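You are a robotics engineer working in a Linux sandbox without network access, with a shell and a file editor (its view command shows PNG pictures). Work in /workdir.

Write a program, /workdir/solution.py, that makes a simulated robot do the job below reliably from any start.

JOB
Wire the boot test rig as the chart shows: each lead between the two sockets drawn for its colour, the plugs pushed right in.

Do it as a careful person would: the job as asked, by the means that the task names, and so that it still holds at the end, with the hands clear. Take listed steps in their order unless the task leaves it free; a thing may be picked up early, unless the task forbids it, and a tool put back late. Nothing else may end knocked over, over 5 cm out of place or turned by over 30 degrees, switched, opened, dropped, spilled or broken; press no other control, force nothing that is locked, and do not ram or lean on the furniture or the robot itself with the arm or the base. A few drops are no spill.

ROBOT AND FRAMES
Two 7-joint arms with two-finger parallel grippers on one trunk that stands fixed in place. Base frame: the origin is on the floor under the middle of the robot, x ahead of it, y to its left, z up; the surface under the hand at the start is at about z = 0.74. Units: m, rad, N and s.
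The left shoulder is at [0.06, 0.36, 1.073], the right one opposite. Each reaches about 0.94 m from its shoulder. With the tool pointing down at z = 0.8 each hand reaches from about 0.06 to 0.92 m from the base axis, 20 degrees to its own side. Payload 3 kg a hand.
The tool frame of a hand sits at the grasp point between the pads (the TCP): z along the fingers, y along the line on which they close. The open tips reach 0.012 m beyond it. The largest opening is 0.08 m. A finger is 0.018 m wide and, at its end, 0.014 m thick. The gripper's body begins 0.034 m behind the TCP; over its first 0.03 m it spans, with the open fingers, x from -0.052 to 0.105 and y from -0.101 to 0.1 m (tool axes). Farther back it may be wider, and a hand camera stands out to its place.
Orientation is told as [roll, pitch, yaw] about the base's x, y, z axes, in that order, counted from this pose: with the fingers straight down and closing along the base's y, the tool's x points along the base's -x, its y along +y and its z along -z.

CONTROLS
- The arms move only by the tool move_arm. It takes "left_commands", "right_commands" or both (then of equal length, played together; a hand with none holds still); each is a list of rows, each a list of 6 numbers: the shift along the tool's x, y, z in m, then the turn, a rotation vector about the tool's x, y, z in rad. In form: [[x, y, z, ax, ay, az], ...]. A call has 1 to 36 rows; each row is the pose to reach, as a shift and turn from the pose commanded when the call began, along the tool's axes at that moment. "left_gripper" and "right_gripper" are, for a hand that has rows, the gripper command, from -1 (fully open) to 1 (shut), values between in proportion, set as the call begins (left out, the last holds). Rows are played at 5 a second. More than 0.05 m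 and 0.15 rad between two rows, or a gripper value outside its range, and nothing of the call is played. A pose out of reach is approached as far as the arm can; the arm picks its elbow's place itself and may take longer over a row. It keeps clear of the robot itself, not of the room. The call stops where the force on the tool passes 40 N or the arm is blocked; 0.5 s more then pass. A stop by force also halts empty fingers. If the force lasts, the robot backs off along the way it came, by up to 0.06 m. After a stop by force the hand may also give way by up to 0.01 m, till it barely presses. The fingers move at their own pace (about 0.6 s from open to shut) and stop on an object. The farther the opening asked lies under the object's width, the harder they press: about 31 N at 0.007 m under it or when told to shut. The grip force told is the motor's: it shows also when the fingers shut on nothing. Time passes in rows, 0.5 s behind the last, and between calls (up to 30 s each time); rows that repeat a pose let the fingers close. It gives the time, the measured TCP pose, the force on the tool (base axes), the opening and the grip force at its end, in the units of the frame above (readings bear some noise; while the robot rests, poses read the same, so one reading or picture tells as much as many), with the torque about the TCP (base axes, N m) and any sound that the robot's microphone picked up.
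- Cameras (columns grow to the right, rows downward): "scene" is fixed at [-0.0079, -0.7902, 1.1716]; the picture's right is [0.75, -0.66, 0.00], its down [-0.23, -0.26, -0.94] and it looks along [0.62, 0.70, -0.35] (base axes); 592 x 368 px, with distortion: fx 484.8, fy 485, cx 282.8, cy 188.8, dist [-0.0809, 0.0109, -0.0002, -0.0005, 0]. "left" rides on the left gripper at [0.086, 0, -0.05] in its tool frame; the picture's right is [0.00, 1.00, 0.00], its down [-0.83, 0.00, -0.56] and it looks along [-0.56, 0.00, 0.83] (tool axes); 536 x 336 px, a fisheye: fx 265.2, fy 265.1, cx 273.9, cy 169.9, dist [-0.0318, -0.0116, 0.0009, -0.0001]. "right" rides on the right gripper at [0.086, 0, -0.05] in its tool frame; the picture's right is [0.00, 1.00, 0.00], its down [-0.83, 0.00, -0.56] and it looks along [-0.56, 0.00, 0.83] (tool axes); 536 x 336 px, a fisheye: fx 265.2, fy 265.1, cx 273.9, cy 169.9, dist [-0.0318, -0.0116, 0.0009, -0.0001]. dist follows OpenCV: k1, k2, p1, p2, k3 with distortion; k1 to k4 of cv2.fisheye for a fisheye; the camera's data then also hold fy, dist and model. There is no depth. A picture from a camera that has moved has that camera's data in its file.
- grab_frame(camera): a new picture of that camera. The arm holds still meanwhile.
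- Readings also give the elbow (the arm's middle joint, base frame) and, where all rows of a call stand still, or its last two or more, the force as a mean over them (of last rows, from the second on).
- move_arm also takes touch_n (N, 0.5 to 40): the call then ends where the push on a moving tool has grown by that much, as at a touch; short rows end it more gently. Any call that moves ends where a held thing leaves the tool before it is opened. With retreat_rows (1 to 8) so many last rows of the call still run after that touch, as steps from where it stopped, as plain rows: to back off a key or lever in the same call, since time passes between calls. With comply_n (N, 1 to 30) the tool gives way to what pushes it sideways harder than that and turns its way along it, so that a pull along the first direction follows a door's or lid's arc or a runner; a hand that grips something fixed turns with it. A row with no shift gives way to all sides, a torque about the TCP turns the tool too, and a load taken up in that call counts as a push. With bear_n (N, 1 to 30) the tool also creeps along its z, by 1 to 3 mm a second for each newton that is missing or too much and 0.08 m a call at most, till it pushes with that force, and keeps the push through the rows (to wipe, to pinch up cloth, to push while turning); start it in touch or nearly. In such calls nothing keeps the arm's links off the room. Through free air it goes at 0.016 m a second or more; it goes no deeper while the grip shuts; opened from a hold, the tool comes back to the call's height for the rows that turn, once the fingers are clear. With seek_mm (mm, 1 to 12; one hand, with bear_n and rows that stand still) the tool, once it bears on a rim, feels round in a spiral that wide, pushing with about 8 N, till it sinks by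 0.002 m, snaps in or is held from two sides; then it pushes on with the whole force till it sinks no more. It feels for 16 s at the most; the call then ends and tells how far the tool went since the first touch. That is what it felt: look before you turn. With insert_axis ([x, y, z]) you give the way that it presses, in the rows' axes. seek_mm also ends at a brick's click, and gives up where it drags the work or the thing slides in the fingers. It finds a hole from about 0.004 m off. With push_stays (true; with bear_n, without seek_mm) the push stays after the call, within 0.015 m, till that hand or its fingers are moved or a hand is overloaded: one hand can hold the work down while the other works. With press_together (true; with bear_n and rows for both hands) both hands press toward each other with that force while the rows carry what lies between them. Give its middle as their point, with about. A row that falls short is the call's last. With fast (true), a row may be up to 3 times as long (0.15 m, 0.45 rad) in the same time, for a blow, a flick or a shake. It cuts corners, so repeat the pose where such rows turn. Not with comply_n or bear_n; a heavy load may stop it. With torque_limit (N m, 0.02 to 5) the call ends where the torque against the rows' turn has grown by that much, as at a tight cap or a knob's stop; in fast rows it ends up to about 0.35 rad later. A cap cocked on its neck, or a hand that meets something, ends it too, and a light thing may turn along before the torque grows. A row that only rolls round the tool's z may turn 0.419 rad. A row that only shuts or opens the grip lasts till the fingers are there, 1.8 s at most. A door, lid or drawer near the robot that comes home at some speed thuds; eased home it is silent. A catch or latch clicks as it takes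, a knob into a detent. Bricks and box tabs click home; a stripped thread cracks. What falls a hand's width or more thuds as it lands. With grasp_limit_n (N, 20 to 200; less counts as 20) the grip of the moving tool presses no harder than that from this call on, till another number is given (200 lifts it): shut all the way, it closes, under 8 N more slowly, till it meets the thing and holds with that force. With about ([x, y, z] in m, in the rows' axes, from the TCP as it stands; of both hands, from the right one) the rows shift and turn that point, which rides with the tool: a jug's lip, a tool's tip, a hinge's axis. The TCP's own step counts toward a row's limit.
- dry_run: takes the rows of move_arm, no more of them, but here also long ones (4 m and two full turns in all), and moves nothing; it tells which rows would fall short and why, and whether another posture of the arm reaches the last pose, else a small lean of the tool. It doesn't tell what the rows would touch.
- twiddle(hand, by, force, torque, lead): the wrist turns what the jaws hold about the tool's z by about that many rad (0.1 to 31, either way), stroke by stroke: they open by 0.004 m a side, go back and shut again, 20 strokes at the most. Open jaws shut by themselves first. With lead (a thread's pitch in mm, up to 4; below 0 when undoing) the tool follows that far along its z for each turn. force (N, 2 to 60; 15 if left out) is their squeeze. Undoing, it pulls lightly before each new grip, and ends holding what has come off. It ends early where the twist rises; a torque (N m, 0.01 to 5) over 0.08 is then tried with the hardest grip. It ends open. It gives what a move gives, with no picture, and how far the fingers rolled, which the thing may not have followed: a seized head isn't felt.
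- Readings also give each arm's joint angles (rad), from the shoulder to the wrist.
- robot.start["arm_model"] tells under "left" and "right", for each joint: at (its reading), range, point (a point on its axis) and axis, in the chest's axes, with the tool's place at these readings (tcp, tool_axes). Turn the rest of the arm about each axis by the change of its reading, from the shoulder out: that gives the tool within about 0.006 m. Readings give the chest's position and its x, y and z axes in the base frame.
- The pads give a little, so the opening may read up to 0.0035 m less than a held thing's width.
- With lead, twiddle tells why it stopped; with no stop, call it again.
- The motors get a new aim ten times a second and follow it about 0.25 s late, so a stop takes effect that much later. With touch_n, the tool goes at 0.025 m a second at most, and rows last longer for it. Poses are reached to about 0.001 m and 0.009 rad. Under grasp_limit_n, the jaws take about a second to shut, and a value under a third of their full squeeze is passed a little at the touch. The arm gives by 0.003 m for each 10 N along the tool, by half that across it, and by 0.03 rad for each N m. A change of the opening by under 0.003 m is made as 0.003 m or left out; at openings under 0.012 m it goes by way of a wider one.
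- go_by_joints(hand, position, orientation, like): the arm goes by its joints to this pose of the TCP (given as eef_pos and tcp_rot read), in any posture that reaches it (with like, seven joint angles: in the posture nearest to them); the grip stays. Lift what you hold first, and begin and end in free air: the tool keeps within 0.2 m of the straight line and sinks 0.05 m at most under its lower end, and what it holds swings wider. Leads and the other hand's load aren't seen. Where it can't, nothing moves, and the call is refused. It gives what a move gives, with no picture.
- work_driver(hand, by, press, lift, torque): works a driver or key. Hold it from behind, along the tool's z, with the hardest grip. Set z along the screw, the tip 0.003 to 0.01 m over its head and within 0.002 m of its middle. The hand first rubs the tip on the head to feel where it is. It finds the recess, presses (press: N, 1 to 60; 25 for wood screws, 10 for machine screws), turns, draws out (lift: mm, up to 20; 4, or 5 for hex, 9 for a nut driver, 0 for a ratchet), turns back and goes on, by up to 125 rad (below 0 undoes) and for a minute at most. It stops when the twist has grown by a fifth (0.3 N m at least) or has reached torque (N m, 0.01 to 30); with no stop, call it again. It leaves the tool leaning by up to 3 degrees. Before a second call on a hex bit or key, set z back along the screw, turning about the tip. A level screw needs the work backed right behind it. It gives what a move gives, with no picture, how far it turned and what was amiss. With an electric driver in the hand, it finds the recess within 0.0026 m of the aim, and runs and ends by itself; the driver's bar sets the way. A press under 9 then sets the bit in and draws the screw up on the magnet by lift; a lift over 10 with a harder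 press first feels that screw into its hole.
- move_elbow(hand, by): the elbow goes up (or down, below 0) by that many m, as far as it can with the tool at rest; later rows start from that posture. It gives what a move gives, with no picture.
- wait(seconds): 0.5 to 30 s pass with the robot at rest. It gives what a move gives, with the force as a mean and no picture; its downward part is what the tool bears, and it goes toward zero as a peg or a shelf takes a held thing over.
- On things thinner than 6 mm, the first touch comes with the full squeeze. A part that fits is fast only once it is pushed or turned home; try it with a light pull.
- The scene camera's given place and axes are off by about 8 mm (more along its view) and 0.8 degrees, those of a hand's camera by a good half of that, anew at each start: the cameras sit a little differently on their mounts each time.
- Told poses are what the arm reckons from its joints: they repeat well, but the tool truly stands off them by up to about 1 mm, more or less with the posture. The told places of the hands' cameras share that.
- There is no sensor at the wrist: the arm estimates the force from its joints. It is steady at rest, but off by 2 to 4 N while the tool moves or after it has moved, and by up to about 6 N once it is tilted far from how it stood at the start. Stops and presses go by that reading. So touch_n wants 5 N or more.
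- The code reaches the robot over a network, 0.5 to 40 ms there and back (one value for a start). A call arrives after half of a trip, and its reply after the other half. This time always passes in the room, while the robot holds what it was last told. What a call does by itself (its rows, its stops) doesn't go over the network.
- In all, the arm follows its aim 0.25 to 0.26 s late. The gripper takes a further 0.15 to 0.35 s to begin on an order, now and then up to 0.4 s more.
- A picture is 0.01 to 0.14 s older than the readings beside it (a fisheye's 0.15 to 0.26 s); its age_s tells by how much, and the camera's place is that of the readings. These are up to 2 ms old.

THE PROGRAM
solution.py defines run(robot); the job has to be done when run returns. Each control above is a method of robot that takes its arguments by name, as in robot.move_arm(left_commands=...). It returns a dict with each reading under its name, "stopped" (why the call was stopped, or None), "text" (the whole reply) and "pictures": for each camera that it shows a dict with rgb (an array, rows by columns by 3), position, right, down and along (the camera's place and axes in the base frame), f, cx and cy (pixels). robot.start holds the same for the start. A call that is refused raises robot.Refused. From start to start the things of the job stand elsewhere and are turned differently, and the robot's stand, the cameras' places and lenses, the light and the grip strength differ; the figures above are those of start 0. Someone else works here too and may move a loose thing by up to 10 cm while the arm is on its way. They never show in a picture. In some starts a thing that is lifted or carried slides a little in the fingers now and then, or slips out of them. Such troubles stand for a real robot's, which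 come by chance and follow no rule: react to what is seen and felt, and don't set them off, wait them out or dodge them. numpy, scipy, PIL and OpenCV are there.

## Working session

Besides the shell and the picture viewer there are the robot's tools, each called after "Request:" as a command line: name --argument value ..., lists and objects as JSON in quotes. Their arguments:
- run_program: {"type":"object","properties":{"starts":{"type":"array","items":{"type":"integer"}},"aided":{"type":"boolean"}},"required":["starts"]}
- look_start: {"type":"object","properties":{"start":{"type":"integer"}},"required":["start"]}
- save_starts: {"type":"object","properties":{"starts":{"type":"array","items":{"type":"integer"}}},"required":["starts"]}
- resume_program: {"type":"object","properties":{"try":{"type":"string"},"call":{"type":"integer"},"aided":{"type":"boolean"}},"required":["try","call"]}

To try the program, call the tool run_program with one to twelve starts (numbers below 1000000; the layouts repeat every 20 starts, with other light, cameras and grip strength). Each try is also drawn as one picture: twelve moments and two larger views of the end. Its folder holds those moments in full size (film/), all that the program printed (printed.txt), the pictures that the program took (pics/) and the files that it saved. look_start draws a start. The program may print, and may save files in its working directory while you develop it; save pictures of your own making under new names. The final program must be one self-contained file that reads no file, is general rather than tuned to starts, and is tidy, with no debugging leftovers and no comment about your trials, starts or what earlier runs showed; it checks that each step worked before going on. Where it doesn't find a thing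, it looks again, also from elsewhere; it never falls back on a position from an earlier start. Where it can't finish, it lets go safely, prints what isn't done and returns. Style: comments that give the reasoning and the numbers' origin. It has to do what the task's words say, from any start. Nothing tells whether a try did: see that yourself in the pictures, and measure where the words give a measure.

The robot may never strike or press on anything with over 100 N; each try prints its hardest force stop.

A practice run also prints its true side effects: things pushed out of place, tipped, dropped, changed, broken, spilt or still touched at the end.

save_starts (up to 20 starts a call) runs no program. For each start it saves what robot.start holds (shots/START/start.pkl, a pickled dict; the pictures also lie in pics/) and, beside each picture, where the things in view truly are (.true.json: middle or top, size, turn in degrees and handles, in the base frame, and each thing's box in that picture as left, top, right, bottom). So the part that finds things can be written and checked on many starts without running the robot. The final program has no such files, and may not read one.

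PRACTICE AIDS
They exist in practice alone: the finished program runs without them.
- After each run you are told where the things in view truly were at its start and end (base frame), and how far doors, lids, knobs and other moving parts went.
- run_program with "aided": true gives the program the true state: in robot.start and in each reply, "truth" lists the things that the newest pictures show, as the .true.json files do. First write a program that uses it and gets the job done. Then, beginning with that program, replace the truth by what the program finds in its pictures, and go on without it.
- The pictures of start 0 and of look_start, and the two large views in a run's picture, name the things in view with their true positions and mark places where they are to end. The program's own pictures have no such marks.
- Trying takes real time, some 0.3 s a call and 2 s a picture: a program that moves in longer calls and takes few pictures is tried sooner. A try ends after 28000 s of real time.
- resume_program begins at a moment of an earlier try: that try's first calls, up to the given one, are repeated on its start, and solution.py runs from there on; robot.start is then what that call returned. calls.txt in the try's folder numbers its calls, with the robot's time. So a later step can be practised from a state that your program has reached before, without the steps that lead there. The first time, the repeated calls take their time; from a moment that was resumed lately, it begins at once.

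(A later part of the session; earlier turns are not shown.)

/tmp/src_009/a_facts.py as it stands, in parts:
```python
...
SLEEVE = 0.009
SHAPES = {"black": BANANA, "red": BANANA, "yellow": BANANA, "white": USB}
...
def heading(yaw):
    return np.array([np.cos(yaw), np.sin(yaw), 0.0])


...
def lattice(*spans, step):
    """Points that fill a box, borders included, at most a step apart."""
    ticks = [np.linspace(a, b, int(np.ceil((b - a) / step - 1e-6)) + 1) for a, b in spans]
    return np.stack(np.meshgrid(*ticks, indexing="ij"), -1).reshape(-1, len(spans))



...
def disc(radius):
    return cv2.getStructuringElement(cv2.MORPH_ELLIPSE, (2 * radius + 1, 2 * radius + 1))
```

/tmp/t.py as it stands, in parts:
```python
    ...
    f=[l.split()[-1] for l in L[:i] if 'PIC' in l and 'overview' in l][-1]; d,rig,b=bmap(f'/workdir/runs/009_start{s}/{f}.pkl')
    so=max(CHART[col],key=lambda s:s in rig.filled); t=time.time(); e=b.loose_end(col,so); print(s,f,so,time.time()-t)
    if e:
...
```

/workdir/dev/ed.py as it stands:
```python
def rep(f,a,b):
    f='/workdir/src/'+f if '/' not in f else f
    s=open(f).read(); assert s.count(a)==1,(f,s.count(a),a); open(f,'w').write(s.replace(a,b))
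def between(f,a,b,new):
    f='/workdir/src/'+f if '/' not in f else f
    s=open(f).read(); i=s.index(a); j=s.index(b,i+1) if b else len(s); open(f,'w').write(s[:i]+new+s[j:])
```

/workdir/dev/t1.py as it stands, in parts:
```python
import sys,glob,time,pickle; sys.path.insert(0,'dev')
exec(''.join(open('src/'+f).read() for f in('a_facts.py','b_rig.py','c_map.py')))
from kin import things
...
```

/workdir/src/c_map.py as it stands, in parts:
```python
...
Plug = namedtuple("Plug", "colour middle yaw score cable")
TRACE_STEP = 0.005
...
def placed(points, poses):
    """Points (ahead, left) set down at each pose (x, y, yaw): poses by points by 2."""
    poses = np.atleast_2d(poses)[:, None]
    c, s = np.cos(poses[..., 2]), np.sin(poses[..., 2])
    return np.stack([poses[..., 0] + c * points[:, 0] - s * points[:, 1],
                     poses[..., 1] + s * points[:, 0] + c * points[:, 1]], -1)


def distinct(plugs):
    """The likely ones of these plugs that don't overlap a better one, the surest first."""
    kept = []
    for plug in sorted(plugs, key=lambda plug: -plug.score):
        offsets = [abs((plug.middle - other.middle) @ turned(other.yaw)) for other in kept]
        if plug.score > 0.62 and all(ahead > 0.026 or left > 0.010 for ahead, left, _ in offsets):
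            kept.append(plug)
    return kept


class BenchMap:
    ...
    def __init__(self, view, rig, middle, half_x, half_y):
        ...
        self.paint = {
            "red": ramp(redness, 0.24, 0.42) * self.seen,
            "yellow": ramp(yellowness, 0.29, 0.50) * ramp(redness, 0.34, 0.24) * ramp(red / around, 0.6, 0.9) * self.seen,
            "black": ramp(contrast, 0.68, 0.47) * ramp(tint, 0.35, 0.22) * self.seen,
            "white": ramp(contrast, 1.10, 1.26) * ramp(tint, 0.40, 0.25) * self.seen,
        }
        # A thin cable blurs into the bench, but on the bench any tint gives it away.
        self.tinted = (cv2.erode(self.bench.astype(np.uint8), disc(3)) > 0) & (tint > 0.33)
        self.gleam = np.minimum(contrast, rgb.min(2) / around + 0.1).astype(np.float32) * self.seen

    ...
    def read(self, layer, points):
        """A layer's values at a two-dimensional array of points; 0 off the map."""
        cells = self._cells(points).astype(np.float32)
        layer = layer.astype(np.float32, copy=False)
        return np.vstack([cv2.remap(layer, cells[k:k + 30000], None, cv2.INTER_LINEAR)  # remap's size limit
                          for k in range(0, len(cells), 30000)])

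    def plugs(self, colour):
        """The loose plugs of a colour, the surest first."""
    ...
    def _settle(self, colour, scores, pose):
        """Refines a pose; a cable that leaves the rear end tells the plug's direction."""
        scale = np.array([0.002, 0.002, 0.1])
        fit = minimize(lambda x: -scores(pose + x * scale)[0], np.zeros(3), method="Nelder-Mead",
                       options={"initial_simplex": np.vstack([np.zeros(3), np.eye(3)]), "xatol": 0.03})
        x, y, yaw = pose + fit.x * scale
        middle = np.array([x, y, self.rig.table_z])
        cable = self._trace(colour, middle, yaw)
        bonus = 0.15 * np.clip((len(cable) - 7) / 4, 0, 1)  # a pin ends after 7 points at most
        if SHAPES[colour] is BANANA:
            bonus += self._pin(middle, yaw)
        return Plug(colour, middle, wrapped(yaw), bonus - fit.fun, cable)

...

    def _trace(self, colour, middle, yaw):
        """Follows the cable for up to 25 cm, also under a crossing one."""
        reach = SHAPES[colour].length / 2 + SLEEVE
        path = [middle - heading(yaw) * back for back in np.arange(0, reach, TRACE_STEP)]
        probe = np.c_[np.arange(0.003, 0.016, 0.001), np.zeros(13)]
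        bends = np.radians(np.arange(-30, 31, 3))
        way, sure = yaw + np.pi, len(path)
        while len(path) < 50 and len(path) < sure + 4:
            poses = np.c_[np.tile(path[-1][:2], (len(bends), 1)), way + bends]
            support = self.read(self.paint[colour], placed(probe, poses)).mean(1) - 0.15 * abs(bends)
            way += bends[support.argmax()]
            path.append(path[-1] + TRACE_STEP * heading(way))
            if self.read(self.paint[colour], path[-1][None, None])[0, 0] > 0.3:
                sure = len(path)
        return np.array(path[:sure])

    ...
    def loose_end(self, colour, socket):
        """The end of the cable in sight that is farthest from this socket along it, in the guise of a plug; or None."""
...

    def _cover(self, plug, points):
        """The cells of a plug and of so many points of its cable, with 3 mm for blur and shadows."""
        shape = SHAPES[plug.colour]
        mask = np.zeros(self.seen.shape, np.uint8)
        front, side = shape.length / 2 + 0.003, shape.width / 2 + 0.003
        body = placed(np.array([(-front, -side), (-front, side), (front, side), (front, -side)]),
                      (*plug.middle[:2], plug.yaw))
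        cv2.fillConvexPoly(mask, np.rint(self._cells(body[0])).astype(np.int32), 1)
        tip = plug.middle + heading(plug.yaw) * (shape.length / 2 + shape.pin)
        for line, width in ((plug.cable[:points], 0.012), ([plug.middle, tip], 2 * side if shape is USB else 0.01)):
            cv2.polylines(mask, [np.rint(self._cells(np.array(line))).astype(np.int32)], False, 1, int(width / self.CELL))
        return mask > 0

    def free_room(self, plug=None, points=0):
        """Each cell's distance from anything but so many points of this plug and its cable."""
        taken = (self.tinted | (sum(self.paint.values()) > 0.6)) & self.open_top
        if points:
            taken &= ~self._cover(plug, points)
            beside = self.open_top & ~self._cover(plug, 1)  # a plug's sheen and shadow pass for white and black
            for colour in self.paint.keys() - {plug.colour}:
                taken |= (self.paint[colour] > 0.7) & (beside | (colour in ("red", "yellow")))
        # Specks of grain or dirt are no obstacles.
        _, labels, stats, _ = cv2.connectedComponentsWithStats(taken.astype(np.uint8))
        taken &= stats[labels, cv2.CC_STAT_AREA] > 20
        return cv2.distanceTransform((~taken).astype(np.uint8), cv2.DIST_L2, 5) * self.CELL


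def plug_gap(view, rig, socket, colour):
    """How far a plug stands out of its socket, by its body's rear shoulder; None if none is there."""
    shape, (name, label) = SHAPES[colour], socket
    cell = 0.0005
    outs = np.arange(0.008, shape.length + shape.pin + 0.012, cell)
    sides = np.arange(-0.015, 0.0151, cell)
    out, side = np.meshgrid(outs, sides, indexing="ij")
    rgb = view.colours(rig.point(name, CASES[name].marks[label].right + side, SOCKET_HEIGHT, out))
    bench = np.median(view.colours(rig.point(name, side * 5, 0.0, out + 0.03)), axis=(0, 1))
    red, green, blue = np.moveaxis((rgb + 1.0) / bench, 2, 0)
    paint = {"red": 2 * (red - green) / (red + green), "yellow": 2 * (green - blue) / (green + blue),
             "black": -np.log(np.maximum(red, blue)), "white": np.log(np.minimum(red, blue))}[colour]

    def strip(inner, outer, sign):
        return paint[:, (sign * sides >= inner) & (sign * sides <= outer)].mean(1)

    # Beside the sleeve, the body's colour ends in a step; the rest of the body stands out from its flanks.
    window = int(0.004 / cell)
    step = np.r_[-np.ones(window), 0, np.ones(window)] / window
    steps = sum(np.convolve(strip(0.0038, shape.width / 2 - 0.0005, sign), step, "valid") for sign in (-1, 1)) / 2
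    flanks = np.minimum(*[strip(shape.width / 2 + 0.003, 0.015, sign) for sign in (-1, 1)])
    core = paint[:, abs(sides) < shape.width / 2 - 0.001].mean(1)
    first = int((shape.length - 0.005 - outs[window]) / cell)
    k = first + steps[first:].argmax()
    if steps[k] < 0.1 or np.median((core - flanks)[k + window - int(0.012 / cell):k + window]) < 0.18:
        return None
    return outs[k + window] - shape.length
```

View /workdir/v/a.png

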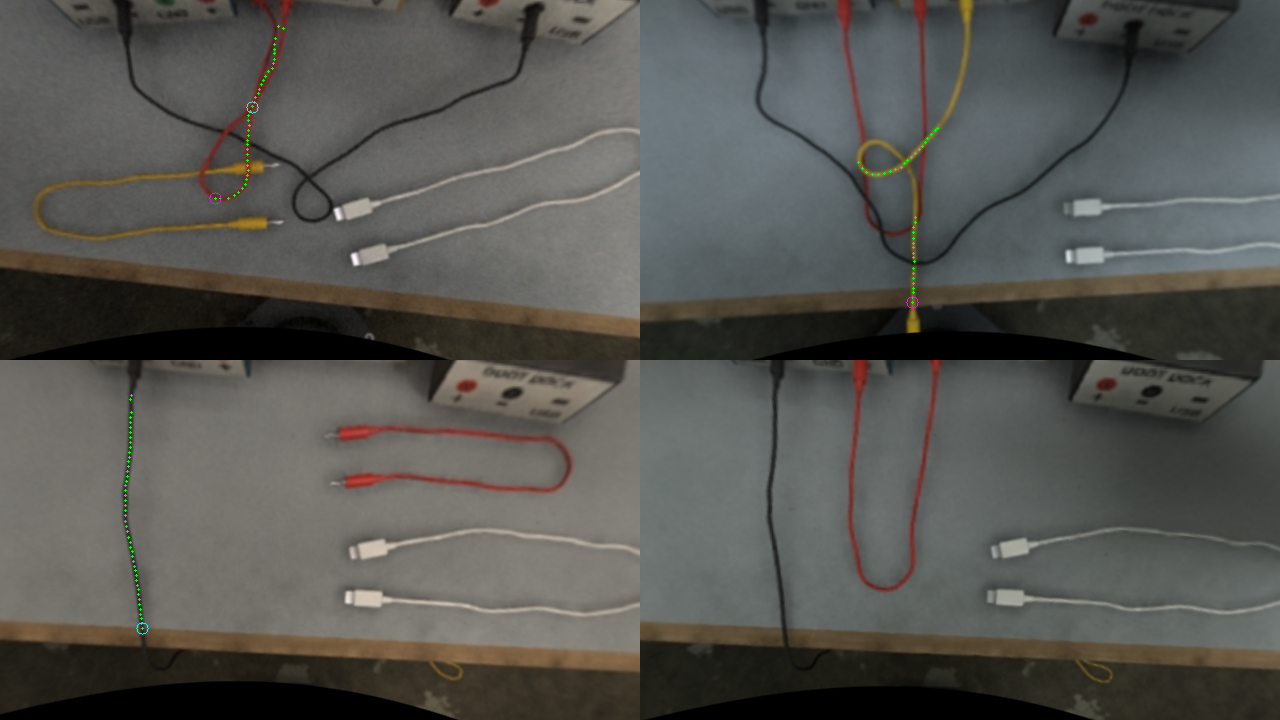

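```bash
cd /workdir && cat > /tmp/e.py <<'E'
exec(open('/workdir/dev/ed.py').read())
between('c_map.py','    def _trace(self','    def _cover(self','''    def _trace(self, colour, path, way, length):
        """Goes on from the end of a path along the cable, also under a crossing one."""
        probe = np.c_[np.arange(0.003, 0.016, 0.001), np.zeros(13)]
        bends = np.radians(np.arange(-30, 31, 3))
        sure = len(path)
        while len(path) < min(length / TRACE_STEP, sure + 4):
            poses = np.c_[np.tile(path[-1][:2], (len(bends), 1)), way + bends]
            support = self.read(self.paint[colour], placed(probe, poses)).mean(1) - 0.15 * abs(bends)
            way += bends[support.argmax()]
            path.append(path[-1] + TRACE_STEP * heading(way))
            if self.read(self.paint[colour], path[-1][None, None])[0, 0] > 0.3:
                sure = len(path)
        return np.array(path[:sure])

    def _strands(self, colour):
        """The cells of a lead on the bench."""
        return without_specks((self.paint[colour] > 0.4) & self.open_top)

    def _points(self, mask):
        cells = np.argwhere(mask)
        return np.c_[cells * self.CELL + self.corner, np.full(len(cells), self.rig.table_z)]

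    def contacts(self, one, other):
        """The points at which two leads touch or cross."""
        return self._points(self._strands(one) & cv2.dilate(self._strands(other), disc(8)))

    def lies_on(self, light, dark):
        """Whether the light lead cuts the dark one in two anywhere. Colours run together at a crossing; brightness doesn't."""
        count, labels = cv2.connectedComponents(without_specks(self.dark & cv2.dilate(self._strands(dark), disc(12))))
        pieces_near = sum(cv2.dilate((labels == label).astype(np.uint8), disc(5)) for label in range(1, count))
        return np.count_nonzero(cv2.dilate(self._strands(light), disc(5)) & (pieces_near > 1))

    def cable_ends(self, colour):
        """The longest run of a cable on the bench, from either end, in the guise of plugs."""
        runs, ways = [], np.radians(np.arange(0, 180, 10))
        for point in self._points(self._strands(colour) & (self.paint[colour] > 0.7))[::60]:
            poses = np.c_[np.tile(point[:2], (len(ways), 1)), ways]
            way = ways[self.read(self.paint[colour], placed(lattice((-0.01, 0.01), (0, 0), step=0.001), poses)).sum(1).argmax()]
            ahead, back = (self._trace(colour, [point], way + turn, 0.6) for turn in (0, np.pi))
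            run = np.vstack([ahead[::-1], back[1:]])
            runs.append(run[self.read(self.open_top, run[None])[0] > 0.5])
        run = max(runs, key=len, default=[])
        return [Plug(colour, cable[0], np.arctan2(*(cable[0] - cable[3])[1::-1]), 0.0, cable)
                for cable in (run, run[::-1]) if len(run) > 12]

''')
rep('c_map.py','''        cable = self._trace(colour, middle, yaw)
''','''        stiff = np.arange(0, SHAPES[colour].length / 2 + SLEEVE, TRACE_STEP)
        cable = self._trace(colour, [middle - back * heading(yaw) for back in stiff], yaw + np.pi, 0.25)
''')
rep('c_map.py','''        self.gleam =''','''        self.dark = (rgb @ [0.3, 0.59, 0.11] / around < 0.72).astype(np.uint8)  # red has 0.5, yellow 1.0
        self.gleam =''')
between('c_map.py','        # Specks of grain or dirt are no','\n\ndef plug_gap','''        return cv2.distanceTransform(1 - without_specks(taken), cv2.DIST_L2, 5) * self.CELL
''')
rep('c_map.py','''def distinct(plugs):''','''def without_specks(mask):
    """A mask rid of grain and dirt."""
    _, labels, stats, _ = cv2.connectedComponentsWithStats(mask.astype(np.uint8))
    return ((labels > 0) & (stats[labels, cv2.CC_STAT_AREA] > 20)).astype(np.uint8)


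def distinct(plugs):''')
E
python /tmp/e.py; python - <<'E'
s=open('/tmp/t.py').read()
s=s.replace("e=b.loose_end(col,so)","E=b.cable_ends(col)").replace("    if e:","    for e in E:")
open('/tmp/t.py','w').write(s)
E
python /tmp/t.py
```

```text
3 y/b 238 0 close 0 0 | w/r 17 0 close 0 0
6 y/b 59 17 close 34 32 | w/r 35 16 close 0 0
7 y/b 98 29 close 38 43 | w/r 6 0 close 0 0
9 y/b 29 0 close 0 0 | w/r 291 46 close 29 69
10 y/b 95 19 close 54 53 | w/r 16 0 close 0 0
11 y/b 0 0 close 0 0 | w/r 125 36 close 142 114
14 y/b 259 0 close 275 205 | w/r 32 0 close 6 66
16 y/b 0 0 close 0 0 | w/r 113 0 close 34 0
17 y/b 150 0 close 17 44 | w/r 9 0 close 0 0
4 s044_right_overview ('ammeter', 'A') 0.06606054306030273
6 s042_left_overview ('ammeter', 'COM') 0.03652596473693848
7 s026_right_overview ('supply', '-') 0.05638909339904785
7 s060_left_overview ('ammeter', 'COM') 0.0028696060180664062
```

View /workdir/v/a.png

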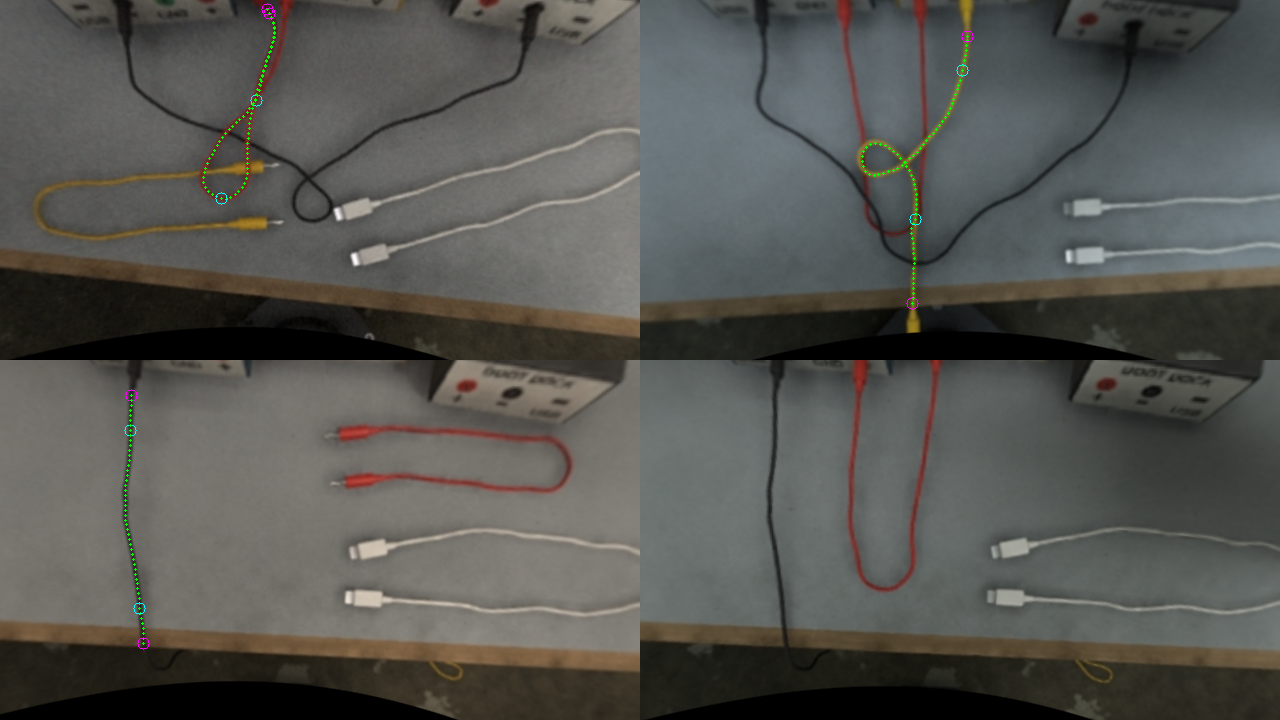

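```bash
cd /workdir && wc -l src/*.py && cat src/a_facts.py src/d_hand.py
```

```text
  147 src/a_facts.py
  298 src/b_rig.py
  288 src/c_map.py
  168 src/d_hand.py
  108 src/e_plan.py
  412 src/f_job.py
 1421 total
"""Wires the boot test rig: four leads, eight plugs, three instruments.

The hand cameras are first calibrated on the instruments' front panels. Then,
plug by plug: find it from above, grip it with the fingers leaning toward its
tip, push it into its socket till it snaps, and look whether it sits flush.
A plug that can't be gripped where it lies is raked or towed to a free place.
"""
from collections import namedtuple
from functools import partial
from itertools import islice

import cv2
import numpy as np
from scipy.optimize import least_squares, minimize
from scipy.spatial.transform import Rotation

UP = np.array([0.0, 0.0, 1.0])
TABLE_Z = 0.74  # the told height of the bench; the calibration refines it

# ----------------------------------------------------------------------------
# The rig. Lengths are in m, measured in rectified close-up pictures.
# ----------------------------------------------------------------------------

# The chart, with each lead's left socket first. Black and red lie next to the
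# panels, where the other leads would cover them, so they are wired first.
CHART = {
    "black": (("supply", "-"), ("dock", "-")),
    "red": (("supply", "+"), ("ammeter", "A")),
    "yellow": (("ammeter", "COM"), ("dock", "+")),
    "white": (("supply", "USB"), ("dock", "USB")),
}

# Paint, as red, green and blue relative to the light grey of a panel.
LIGHT, DARK = (1.0, 1.0, 1.0), (0.15, 0.15, 0.15)
RED, GREEN, BLUE = (1.0, 0.2, 0.2), (0.2, 0.7, 0.3), (0.15, 0.35, 1.0)

SOCKET_HEIGHT = 0.034
CASE_DEPTH = 0.160
# A mark on a panel: its middle (right of the panel's middle, over the bench) and size.
Mark = namedtuple("Mark", "right up width height round paint")
Case = namedtuple("Case", "width height paint knob marks")


def ring(right, paint):
    return Mark(right, SOCKET_HEIGHT, 0.017, 0.017, True, paint)


def slot(right):
    return Mark(right, SOCKET_HEIGHT, 0.0135, 0.006, False, DARK)


def display(right, up):
    return Mark(right, up, 0.061, 0.022, False, DARK)


CASES = {
    "supply": Case(0.160, 0.095, (0.4, 0.6, 0.75), (0.046, 0.064), {
        "USB": slot(-0.057), "-": ring(-0.019, DARK), "GND": ring(0.019, GREEN),
        "+": ring(0.057, RED), "display": display(-0.040, 0.073)}),
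    "ammeter": Case(0.135, 0.085, (1.5, 1.15, 0.2), (0.035, 0.055), {
        "A": ring(-0.042, RED), "COM": ring(0.0, DARK), "V": ring(0.042, BLUE),
        "display": display(-0.0275, 0.063)}),
    "dock": Case(0.140, 0.068, (0.35, 0.35, 0.35), None, {
        "+": ring(-0.044, RED), "-": ring(-0.002, DARK), "USB": slot(0.043)}),
}

# A plug is a metal pin, a body, and a tapered sleeve from which the cable runs.
Shape = namedtuple("Shape", "pin length width height")
BANANA = Shape(0.016, 0.030, 0.012, 0.012)
USB = Shape(0.008, 0.028, 0.016, 0.008)
SLEEVE = 0.009
SHAPES = {"black": BANANA, "red": BANANA, "yellow": BANANA, "white": USB}
CABLE_LENGTHS = {"black": 0.58, "red": 0.40, "yellow": 0.40, "white": 0.58}

# ----------------------------------------------------------------------------
# The gripper, in tool axes.
# ----------------------------------------------------------------------------

CAMERA = np.array([0.086, 0.0, -0.05])
CAMERA_AXES = np.array([[0.0, 1.0, 0.0], [-0.83, 0.0, -0.56], [-0.56, 0.0, 0.83]])  # right, down, along
FINGER_TIP, FINGER_WIDTH, FINGER_THICKNESS = 0.012, 0.018, 0.014
FULL_OPENING = 0.08
# Boxes (x from, x to, half of y, z from, z to) round the body, the block on its
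# back, the camera and the wrist: the told spans, split up after a side view.
HAND_BOXES = ((-0.020, 0.020, 0.101, -0.065, -0.034), (-0.031, 0.031, 0.106, -0.135, -0.065),
              (-0.052, -0.028, 0.017, -0.082, -0.046), (0.070, 0.105, 0.014, -0.086, -0.051),
              (-0.050, 0.050, 0.050, -0.210, -0.100))

# Leaning the fingers 25 degrees toward the plug's tip lifts the block 9 mm over
# the supply at a socket, and keeps the camera 2 cm over the bench at the grip.
LEAN = np.radians(25)
# From the front of the plug's body back to the TCP: the pads lie wholly on the
# body, and the finger tips stay 8 mm off the panel when the plug is home.
GRIP_BACK = 0.021
SIDE_GAP = 0.0045  # pad to plug before closing: three times the error of a sighting


class Setback(Exception):
    """A step didn't work; the job looks again and retries."""


def heading(yaw):
    return np.array([np.cos(yaw), np.sin(yaw), 0.0])


def turned(yaw):
    """Axes ahead, left and up of something that heads this way."""
    c, s = np.cos(yaw), np.sin(yaw)
    return np.array([[c, -s, 0.0], [s, c, 0.0], [0.0, 0.0, 1.0]])


def tool_axes(yaw, lean):
    """The fingers lean from straight down toward the heading; the camera is behind them."""
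    c, s = np.cos(lean), np.sin(lean)
    return turned(yaw) @ np.array([[-c, 0.0, s], [0.0, 1.0, 0.0], [-s, 0.0, -c]])


def wrapped(angle):
    return (angle + np.pi) % (2 * np.pi) - np.pi


def tip_drop(lean):
    """How far the lowest edge of the leaning fingers is under the TCP."""
    return FINGER_TIP * np.cos(lean) + FINGER_WIDTH / 2 * abs(np.sin(lean))


def ramp(values, zero, one):
    return np.clip((values - zero) / (one - zero), 0.0, 1.0).astype(np.float32)


def lattice(*spans, step):
    """Points that fill a box, borders included, at most a step apart."""
    ticks = [np.linspace(a, b, int(np.ceil((b - a) / step - 1e-6)) + 1) for a, b in spans]
    return np.stack(np.meshgrid(*ticks, indexing="ij"), -1).reshape(-1, len(spans))



def finger_points(opening):
    """Points on each of the two fingers: its tip, and its thicker root."""
    inner = opening / 2
    finger = np.vstack([lattice((-0.01, 0.01), (inner, inner + FINGER_THICKNESS), (-0.007, FINGER_TIP), step=0.007),
                        lattice((-0.011, 0.011), (inner, inner + 0.027), (-0.034, -0.018), step=0.01)])
    return finger, finger * [1, -1, 1]


def disc(radius):
    return cv2.getStructuringElement(cv2.MORPH_ELLIPSE, (2 * radius + 1, 2 * radius + 1))

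# ----------------------------------------------------------------------------
# The arms. A pose is (x, y, z, yaw, lean) of the TCP.
# ----------------------------------------------------------------------------

TRAVEL_HEIGHT = 0.135  # of the TCP: all of the hand then passes 2 cm over the supply
TOUCH = 10.0  # N; the force reading is up to 6 N off in a moving, tilted hand
LIGHT_TOUCH = 6.0  # N; enough at 5 mm/s, and too little to slide an instrument
CREEP = 0.005  # m a row: the 0.025 m/s that a call with touch_n goes at most
GIVE = 0.00035  # m by which the arm gives to 1 N along a plug or the fingers


def raised(pose, by):
    return pose + [0, 0, by, 0, 0]


def advanced(pose, by):
    return pose + np.r_[by * heading(pose[3]), 0, 0]


class Hand:
    """One arm, its gripper and its camera."""

    def __init__(self, robot, side, rig):
        self.robot, self.side, self.rig = robot, side, rig
        self.sign = 1 if side == "left" else -1
        self.mount = np.zeros(6)
        self.reply = robot.start
        self.yaw = 0.0  # counted on through whole turns, as the wrist winds up
        self.snapped = False

    def reading(self, name):
        return np.array(self.reply[f"{self.side}_{name}"])

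    def axes(self):
        return Rotation.from_euler("xyz", self.reading("tcp_rot")).as_matrix() @ tool_axes(0, 0)

    def pose(self):
        _, left, fingers = self.axes().T
        yaw = self.yaw + wrapped(np.arctan2(-left[0], left[1]) - self.yaw)
        return np.r_[self.reading("eef_pos"), yaw, np.arctan2(fingers @ heading(yaw), -fingers[2])]

    def wound(self, pose):
        """The same pose, its yaw nearest to the middle of the wrist's range."""
        middle = np.arctan2(pose[1] - 0.36 * self.sign, pose[0] - 0.06) - self.sign * np.pi / 4
        return np.r_[pose[:3], middle + wrapped(pose[3] - middle), pose[4]]

    def track(self, goals, step, turn):
        """(place, axes, yaw) for each row from the measured pose through the goals."""
        now = self.pose()
        roll = Rotation.from_matrix(tool_axes(*now[3:]).T @ self.axes()).as_rotvec()
        track = []
        for goal in goals:
            way = goal - now
            count = 1 + int(max(np.linalg.norm(way[:3]) / step, (np.linalg.norm(way[3:]) + np.linalg.norm(roll)) / turn))
            for share in np.arange(1, count + 1) / count:
                pose = now + share * way
                track.append((pose[:3], tool_axes(*pose[3:]) @ Rotation.from_rotvec((1 - share) * roll).as_matrix(), pose[3]))
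            now, roll = goal, np.zeros(3)
        return track

    def rows(self, track, place, axes):
        """The track as rows of move_arm; turns are counted on beyond half a turn."""
        rows, last = [], np.zeros(3)
        for to, turned_to, _ in track:
            turn = Rotation.from_matrix(axes.T @ turned_to).as_rotvec()
            long_way = turn * (1 - 2 * np.pi / max(np.linalg.norm(turn), 1e-6))
            last = min(turn, long_way, key=lambda turn: np.linalg.norm(turn - last))
            rows.append(np.r_[(to - place) @ axes, last].tolist())
        return {f"{self.side}_commands": rows}

    def play(self, **arguments):
        """One call of move_arm; returns why it stopped, or None."""
        self.reply = self.robot.move_arm(**arguments)
        self.snapped |= "snap" in str(self.reply.get("heard"))
        return self.reply["stopped"]

    def move(self, *goals, step=0.04, rest=0, **options):
        """Goes through the goals and rests so many rows; returns why it stopped, or None."""
        track = self.track(goals, step, 3 * step if step > 0.03 else 0.1)
        track += track[-1:] * rest
        place, axes = self.reading("eef_pos"), self.axes()
        while track:
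            size = 36 if abs(track[:36][-1][2] - self.yaw) < 2.5 else 20  # a call turns by less than half a turn
            part, track = track[:size], track[size:]
            stopped = self.play(**self.rows(part, place, axes), **options)
            place, axes, self.yaw = part[-1]
            if not stopped and np.linalg.norm(self.reading("eef_pos") - place) > 0.012:
                stopped = "out of reach"
            if stopped:
                return stopped
        return None

    def go(self, *goals, **options):
        stopped = self.move(*goals, **options)
        if stopped:
            raise Setback(f"the {self.side} hand stopped: {stopped}")

    def hold_still(self, rows, **options):
        return self.play(**{f"{self.side}_commands": [[0.0] * 6] * rows}, **options)

    def shove(self, shifts, turn=0.0):
        """A row for each shift of the commanded pose, turning it meanwhile; a push that is on stays on."""
        turns = np.linspace(0.0, turn, len(shifts) + 1)[1:, None] * UP
        rows = np.c_[np.array(shifts) @ self.axes(), turns @ self.axes()]
        return self.play(**{f"{self.side}_commands": rows.tolist()})

    def push(self, way):
        """The force with which the hand pushes that way."""
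        return -self.reading("wrist_force") @ way

    def ease(self, way):
        """Takes back a push, all but the 3 N that the reading may be off, so that the hand won't spring."""
        if self.push(way) > 5.0:
            self.shove(np.outer([0.5, 1.0], -way * (self.push(way) - 3.0) * GIVE))

    def fingers(self, opening):
        """The argument of move_arm for this opening."""
        return {f"{self.side}_gripper": float(1 - 2 * opening / FULL_OPENING)}

    def set_opening(self, opening):
        """Moves the fingers, which take up to 1.3 s, and returns their opening."""
        self.hold_still(4, **self.fingers(opening))
        return float(self.reading("gripper_width"))

    def over(self, pose):
        """The pose, raised to the travelling height if it is lower."""
        return raised(pose, max(0.0, self.rig.table_z + TRAVEL_HEIGHT - pose[2]))

    def way_over(self, goal):
        """Straight up, which is always clear, and across to over the goal."""
        return [self.over(self.pose()), self.over(self.wound(goal))]

    def reaches(self, *goals):
        """Whether the arm gets to each of these poses in turn, by way of the travelling height."""
        way = [self.over(self.pose())]
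        for goal in map(self.wound, goals):
            way += [self.over(goal), goal, self.over(goal)]
        rows = self.rows(self.track(way[:-1], 0.3, 0.9), self.reading("eef_pos"), self.axes())
        try:
            return "every row is in reach" in self.robot.dry_run(**rows)["text"]
        except self.robot.Refused:
            return False

    def view(self):
        picture = self.robot.grab_frame(camera=self.side)["pictures"][self.side]
        return View(picture, self.mount, float(self.reading("gripper_width")))

    def look_from(self, camera, yaw, lean, **options):
        """A picture from there, or from as near as the arm gets. Two rows of rest outlast its age."""
        goal = np.r_[camera - tool_axes(yaw, lean) @ CAMERA, yaw, lean]
        if self.move(*self.way_over(goal), rest=2, **options):
            self.hold_still(2)
        return self.view()

    def park(self):
        """Goes aside, and into a middling posture: the elbow wanders during long work."""
        aside = np.array([0.38, 0.6 * self.sign, 1.03, 0.0, 0.0])
        self.move(self.over(self.pose()))
        # Toward the trunk first: a stretched arm can't rise.
        self.move(self.pose() + [min(0.0, 0.5 - self.pose()[0]), 0, 0, 0, 0], aside)
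        if max(abs(self.reading("joint angles")[[2, 4]])) > 0.7:
            try:
                self.reply = self.robot.go_by_joints(hand=self.side, position=aside[:3].tolist(), orientation=[0.0] * 3,
                                                     like=[-0.6, -0.4, 0.0, 2.6, 0.0, 1.0, -0.6])
                self.yaw = 0.0
            except self.robot.Refused:
                pass
```

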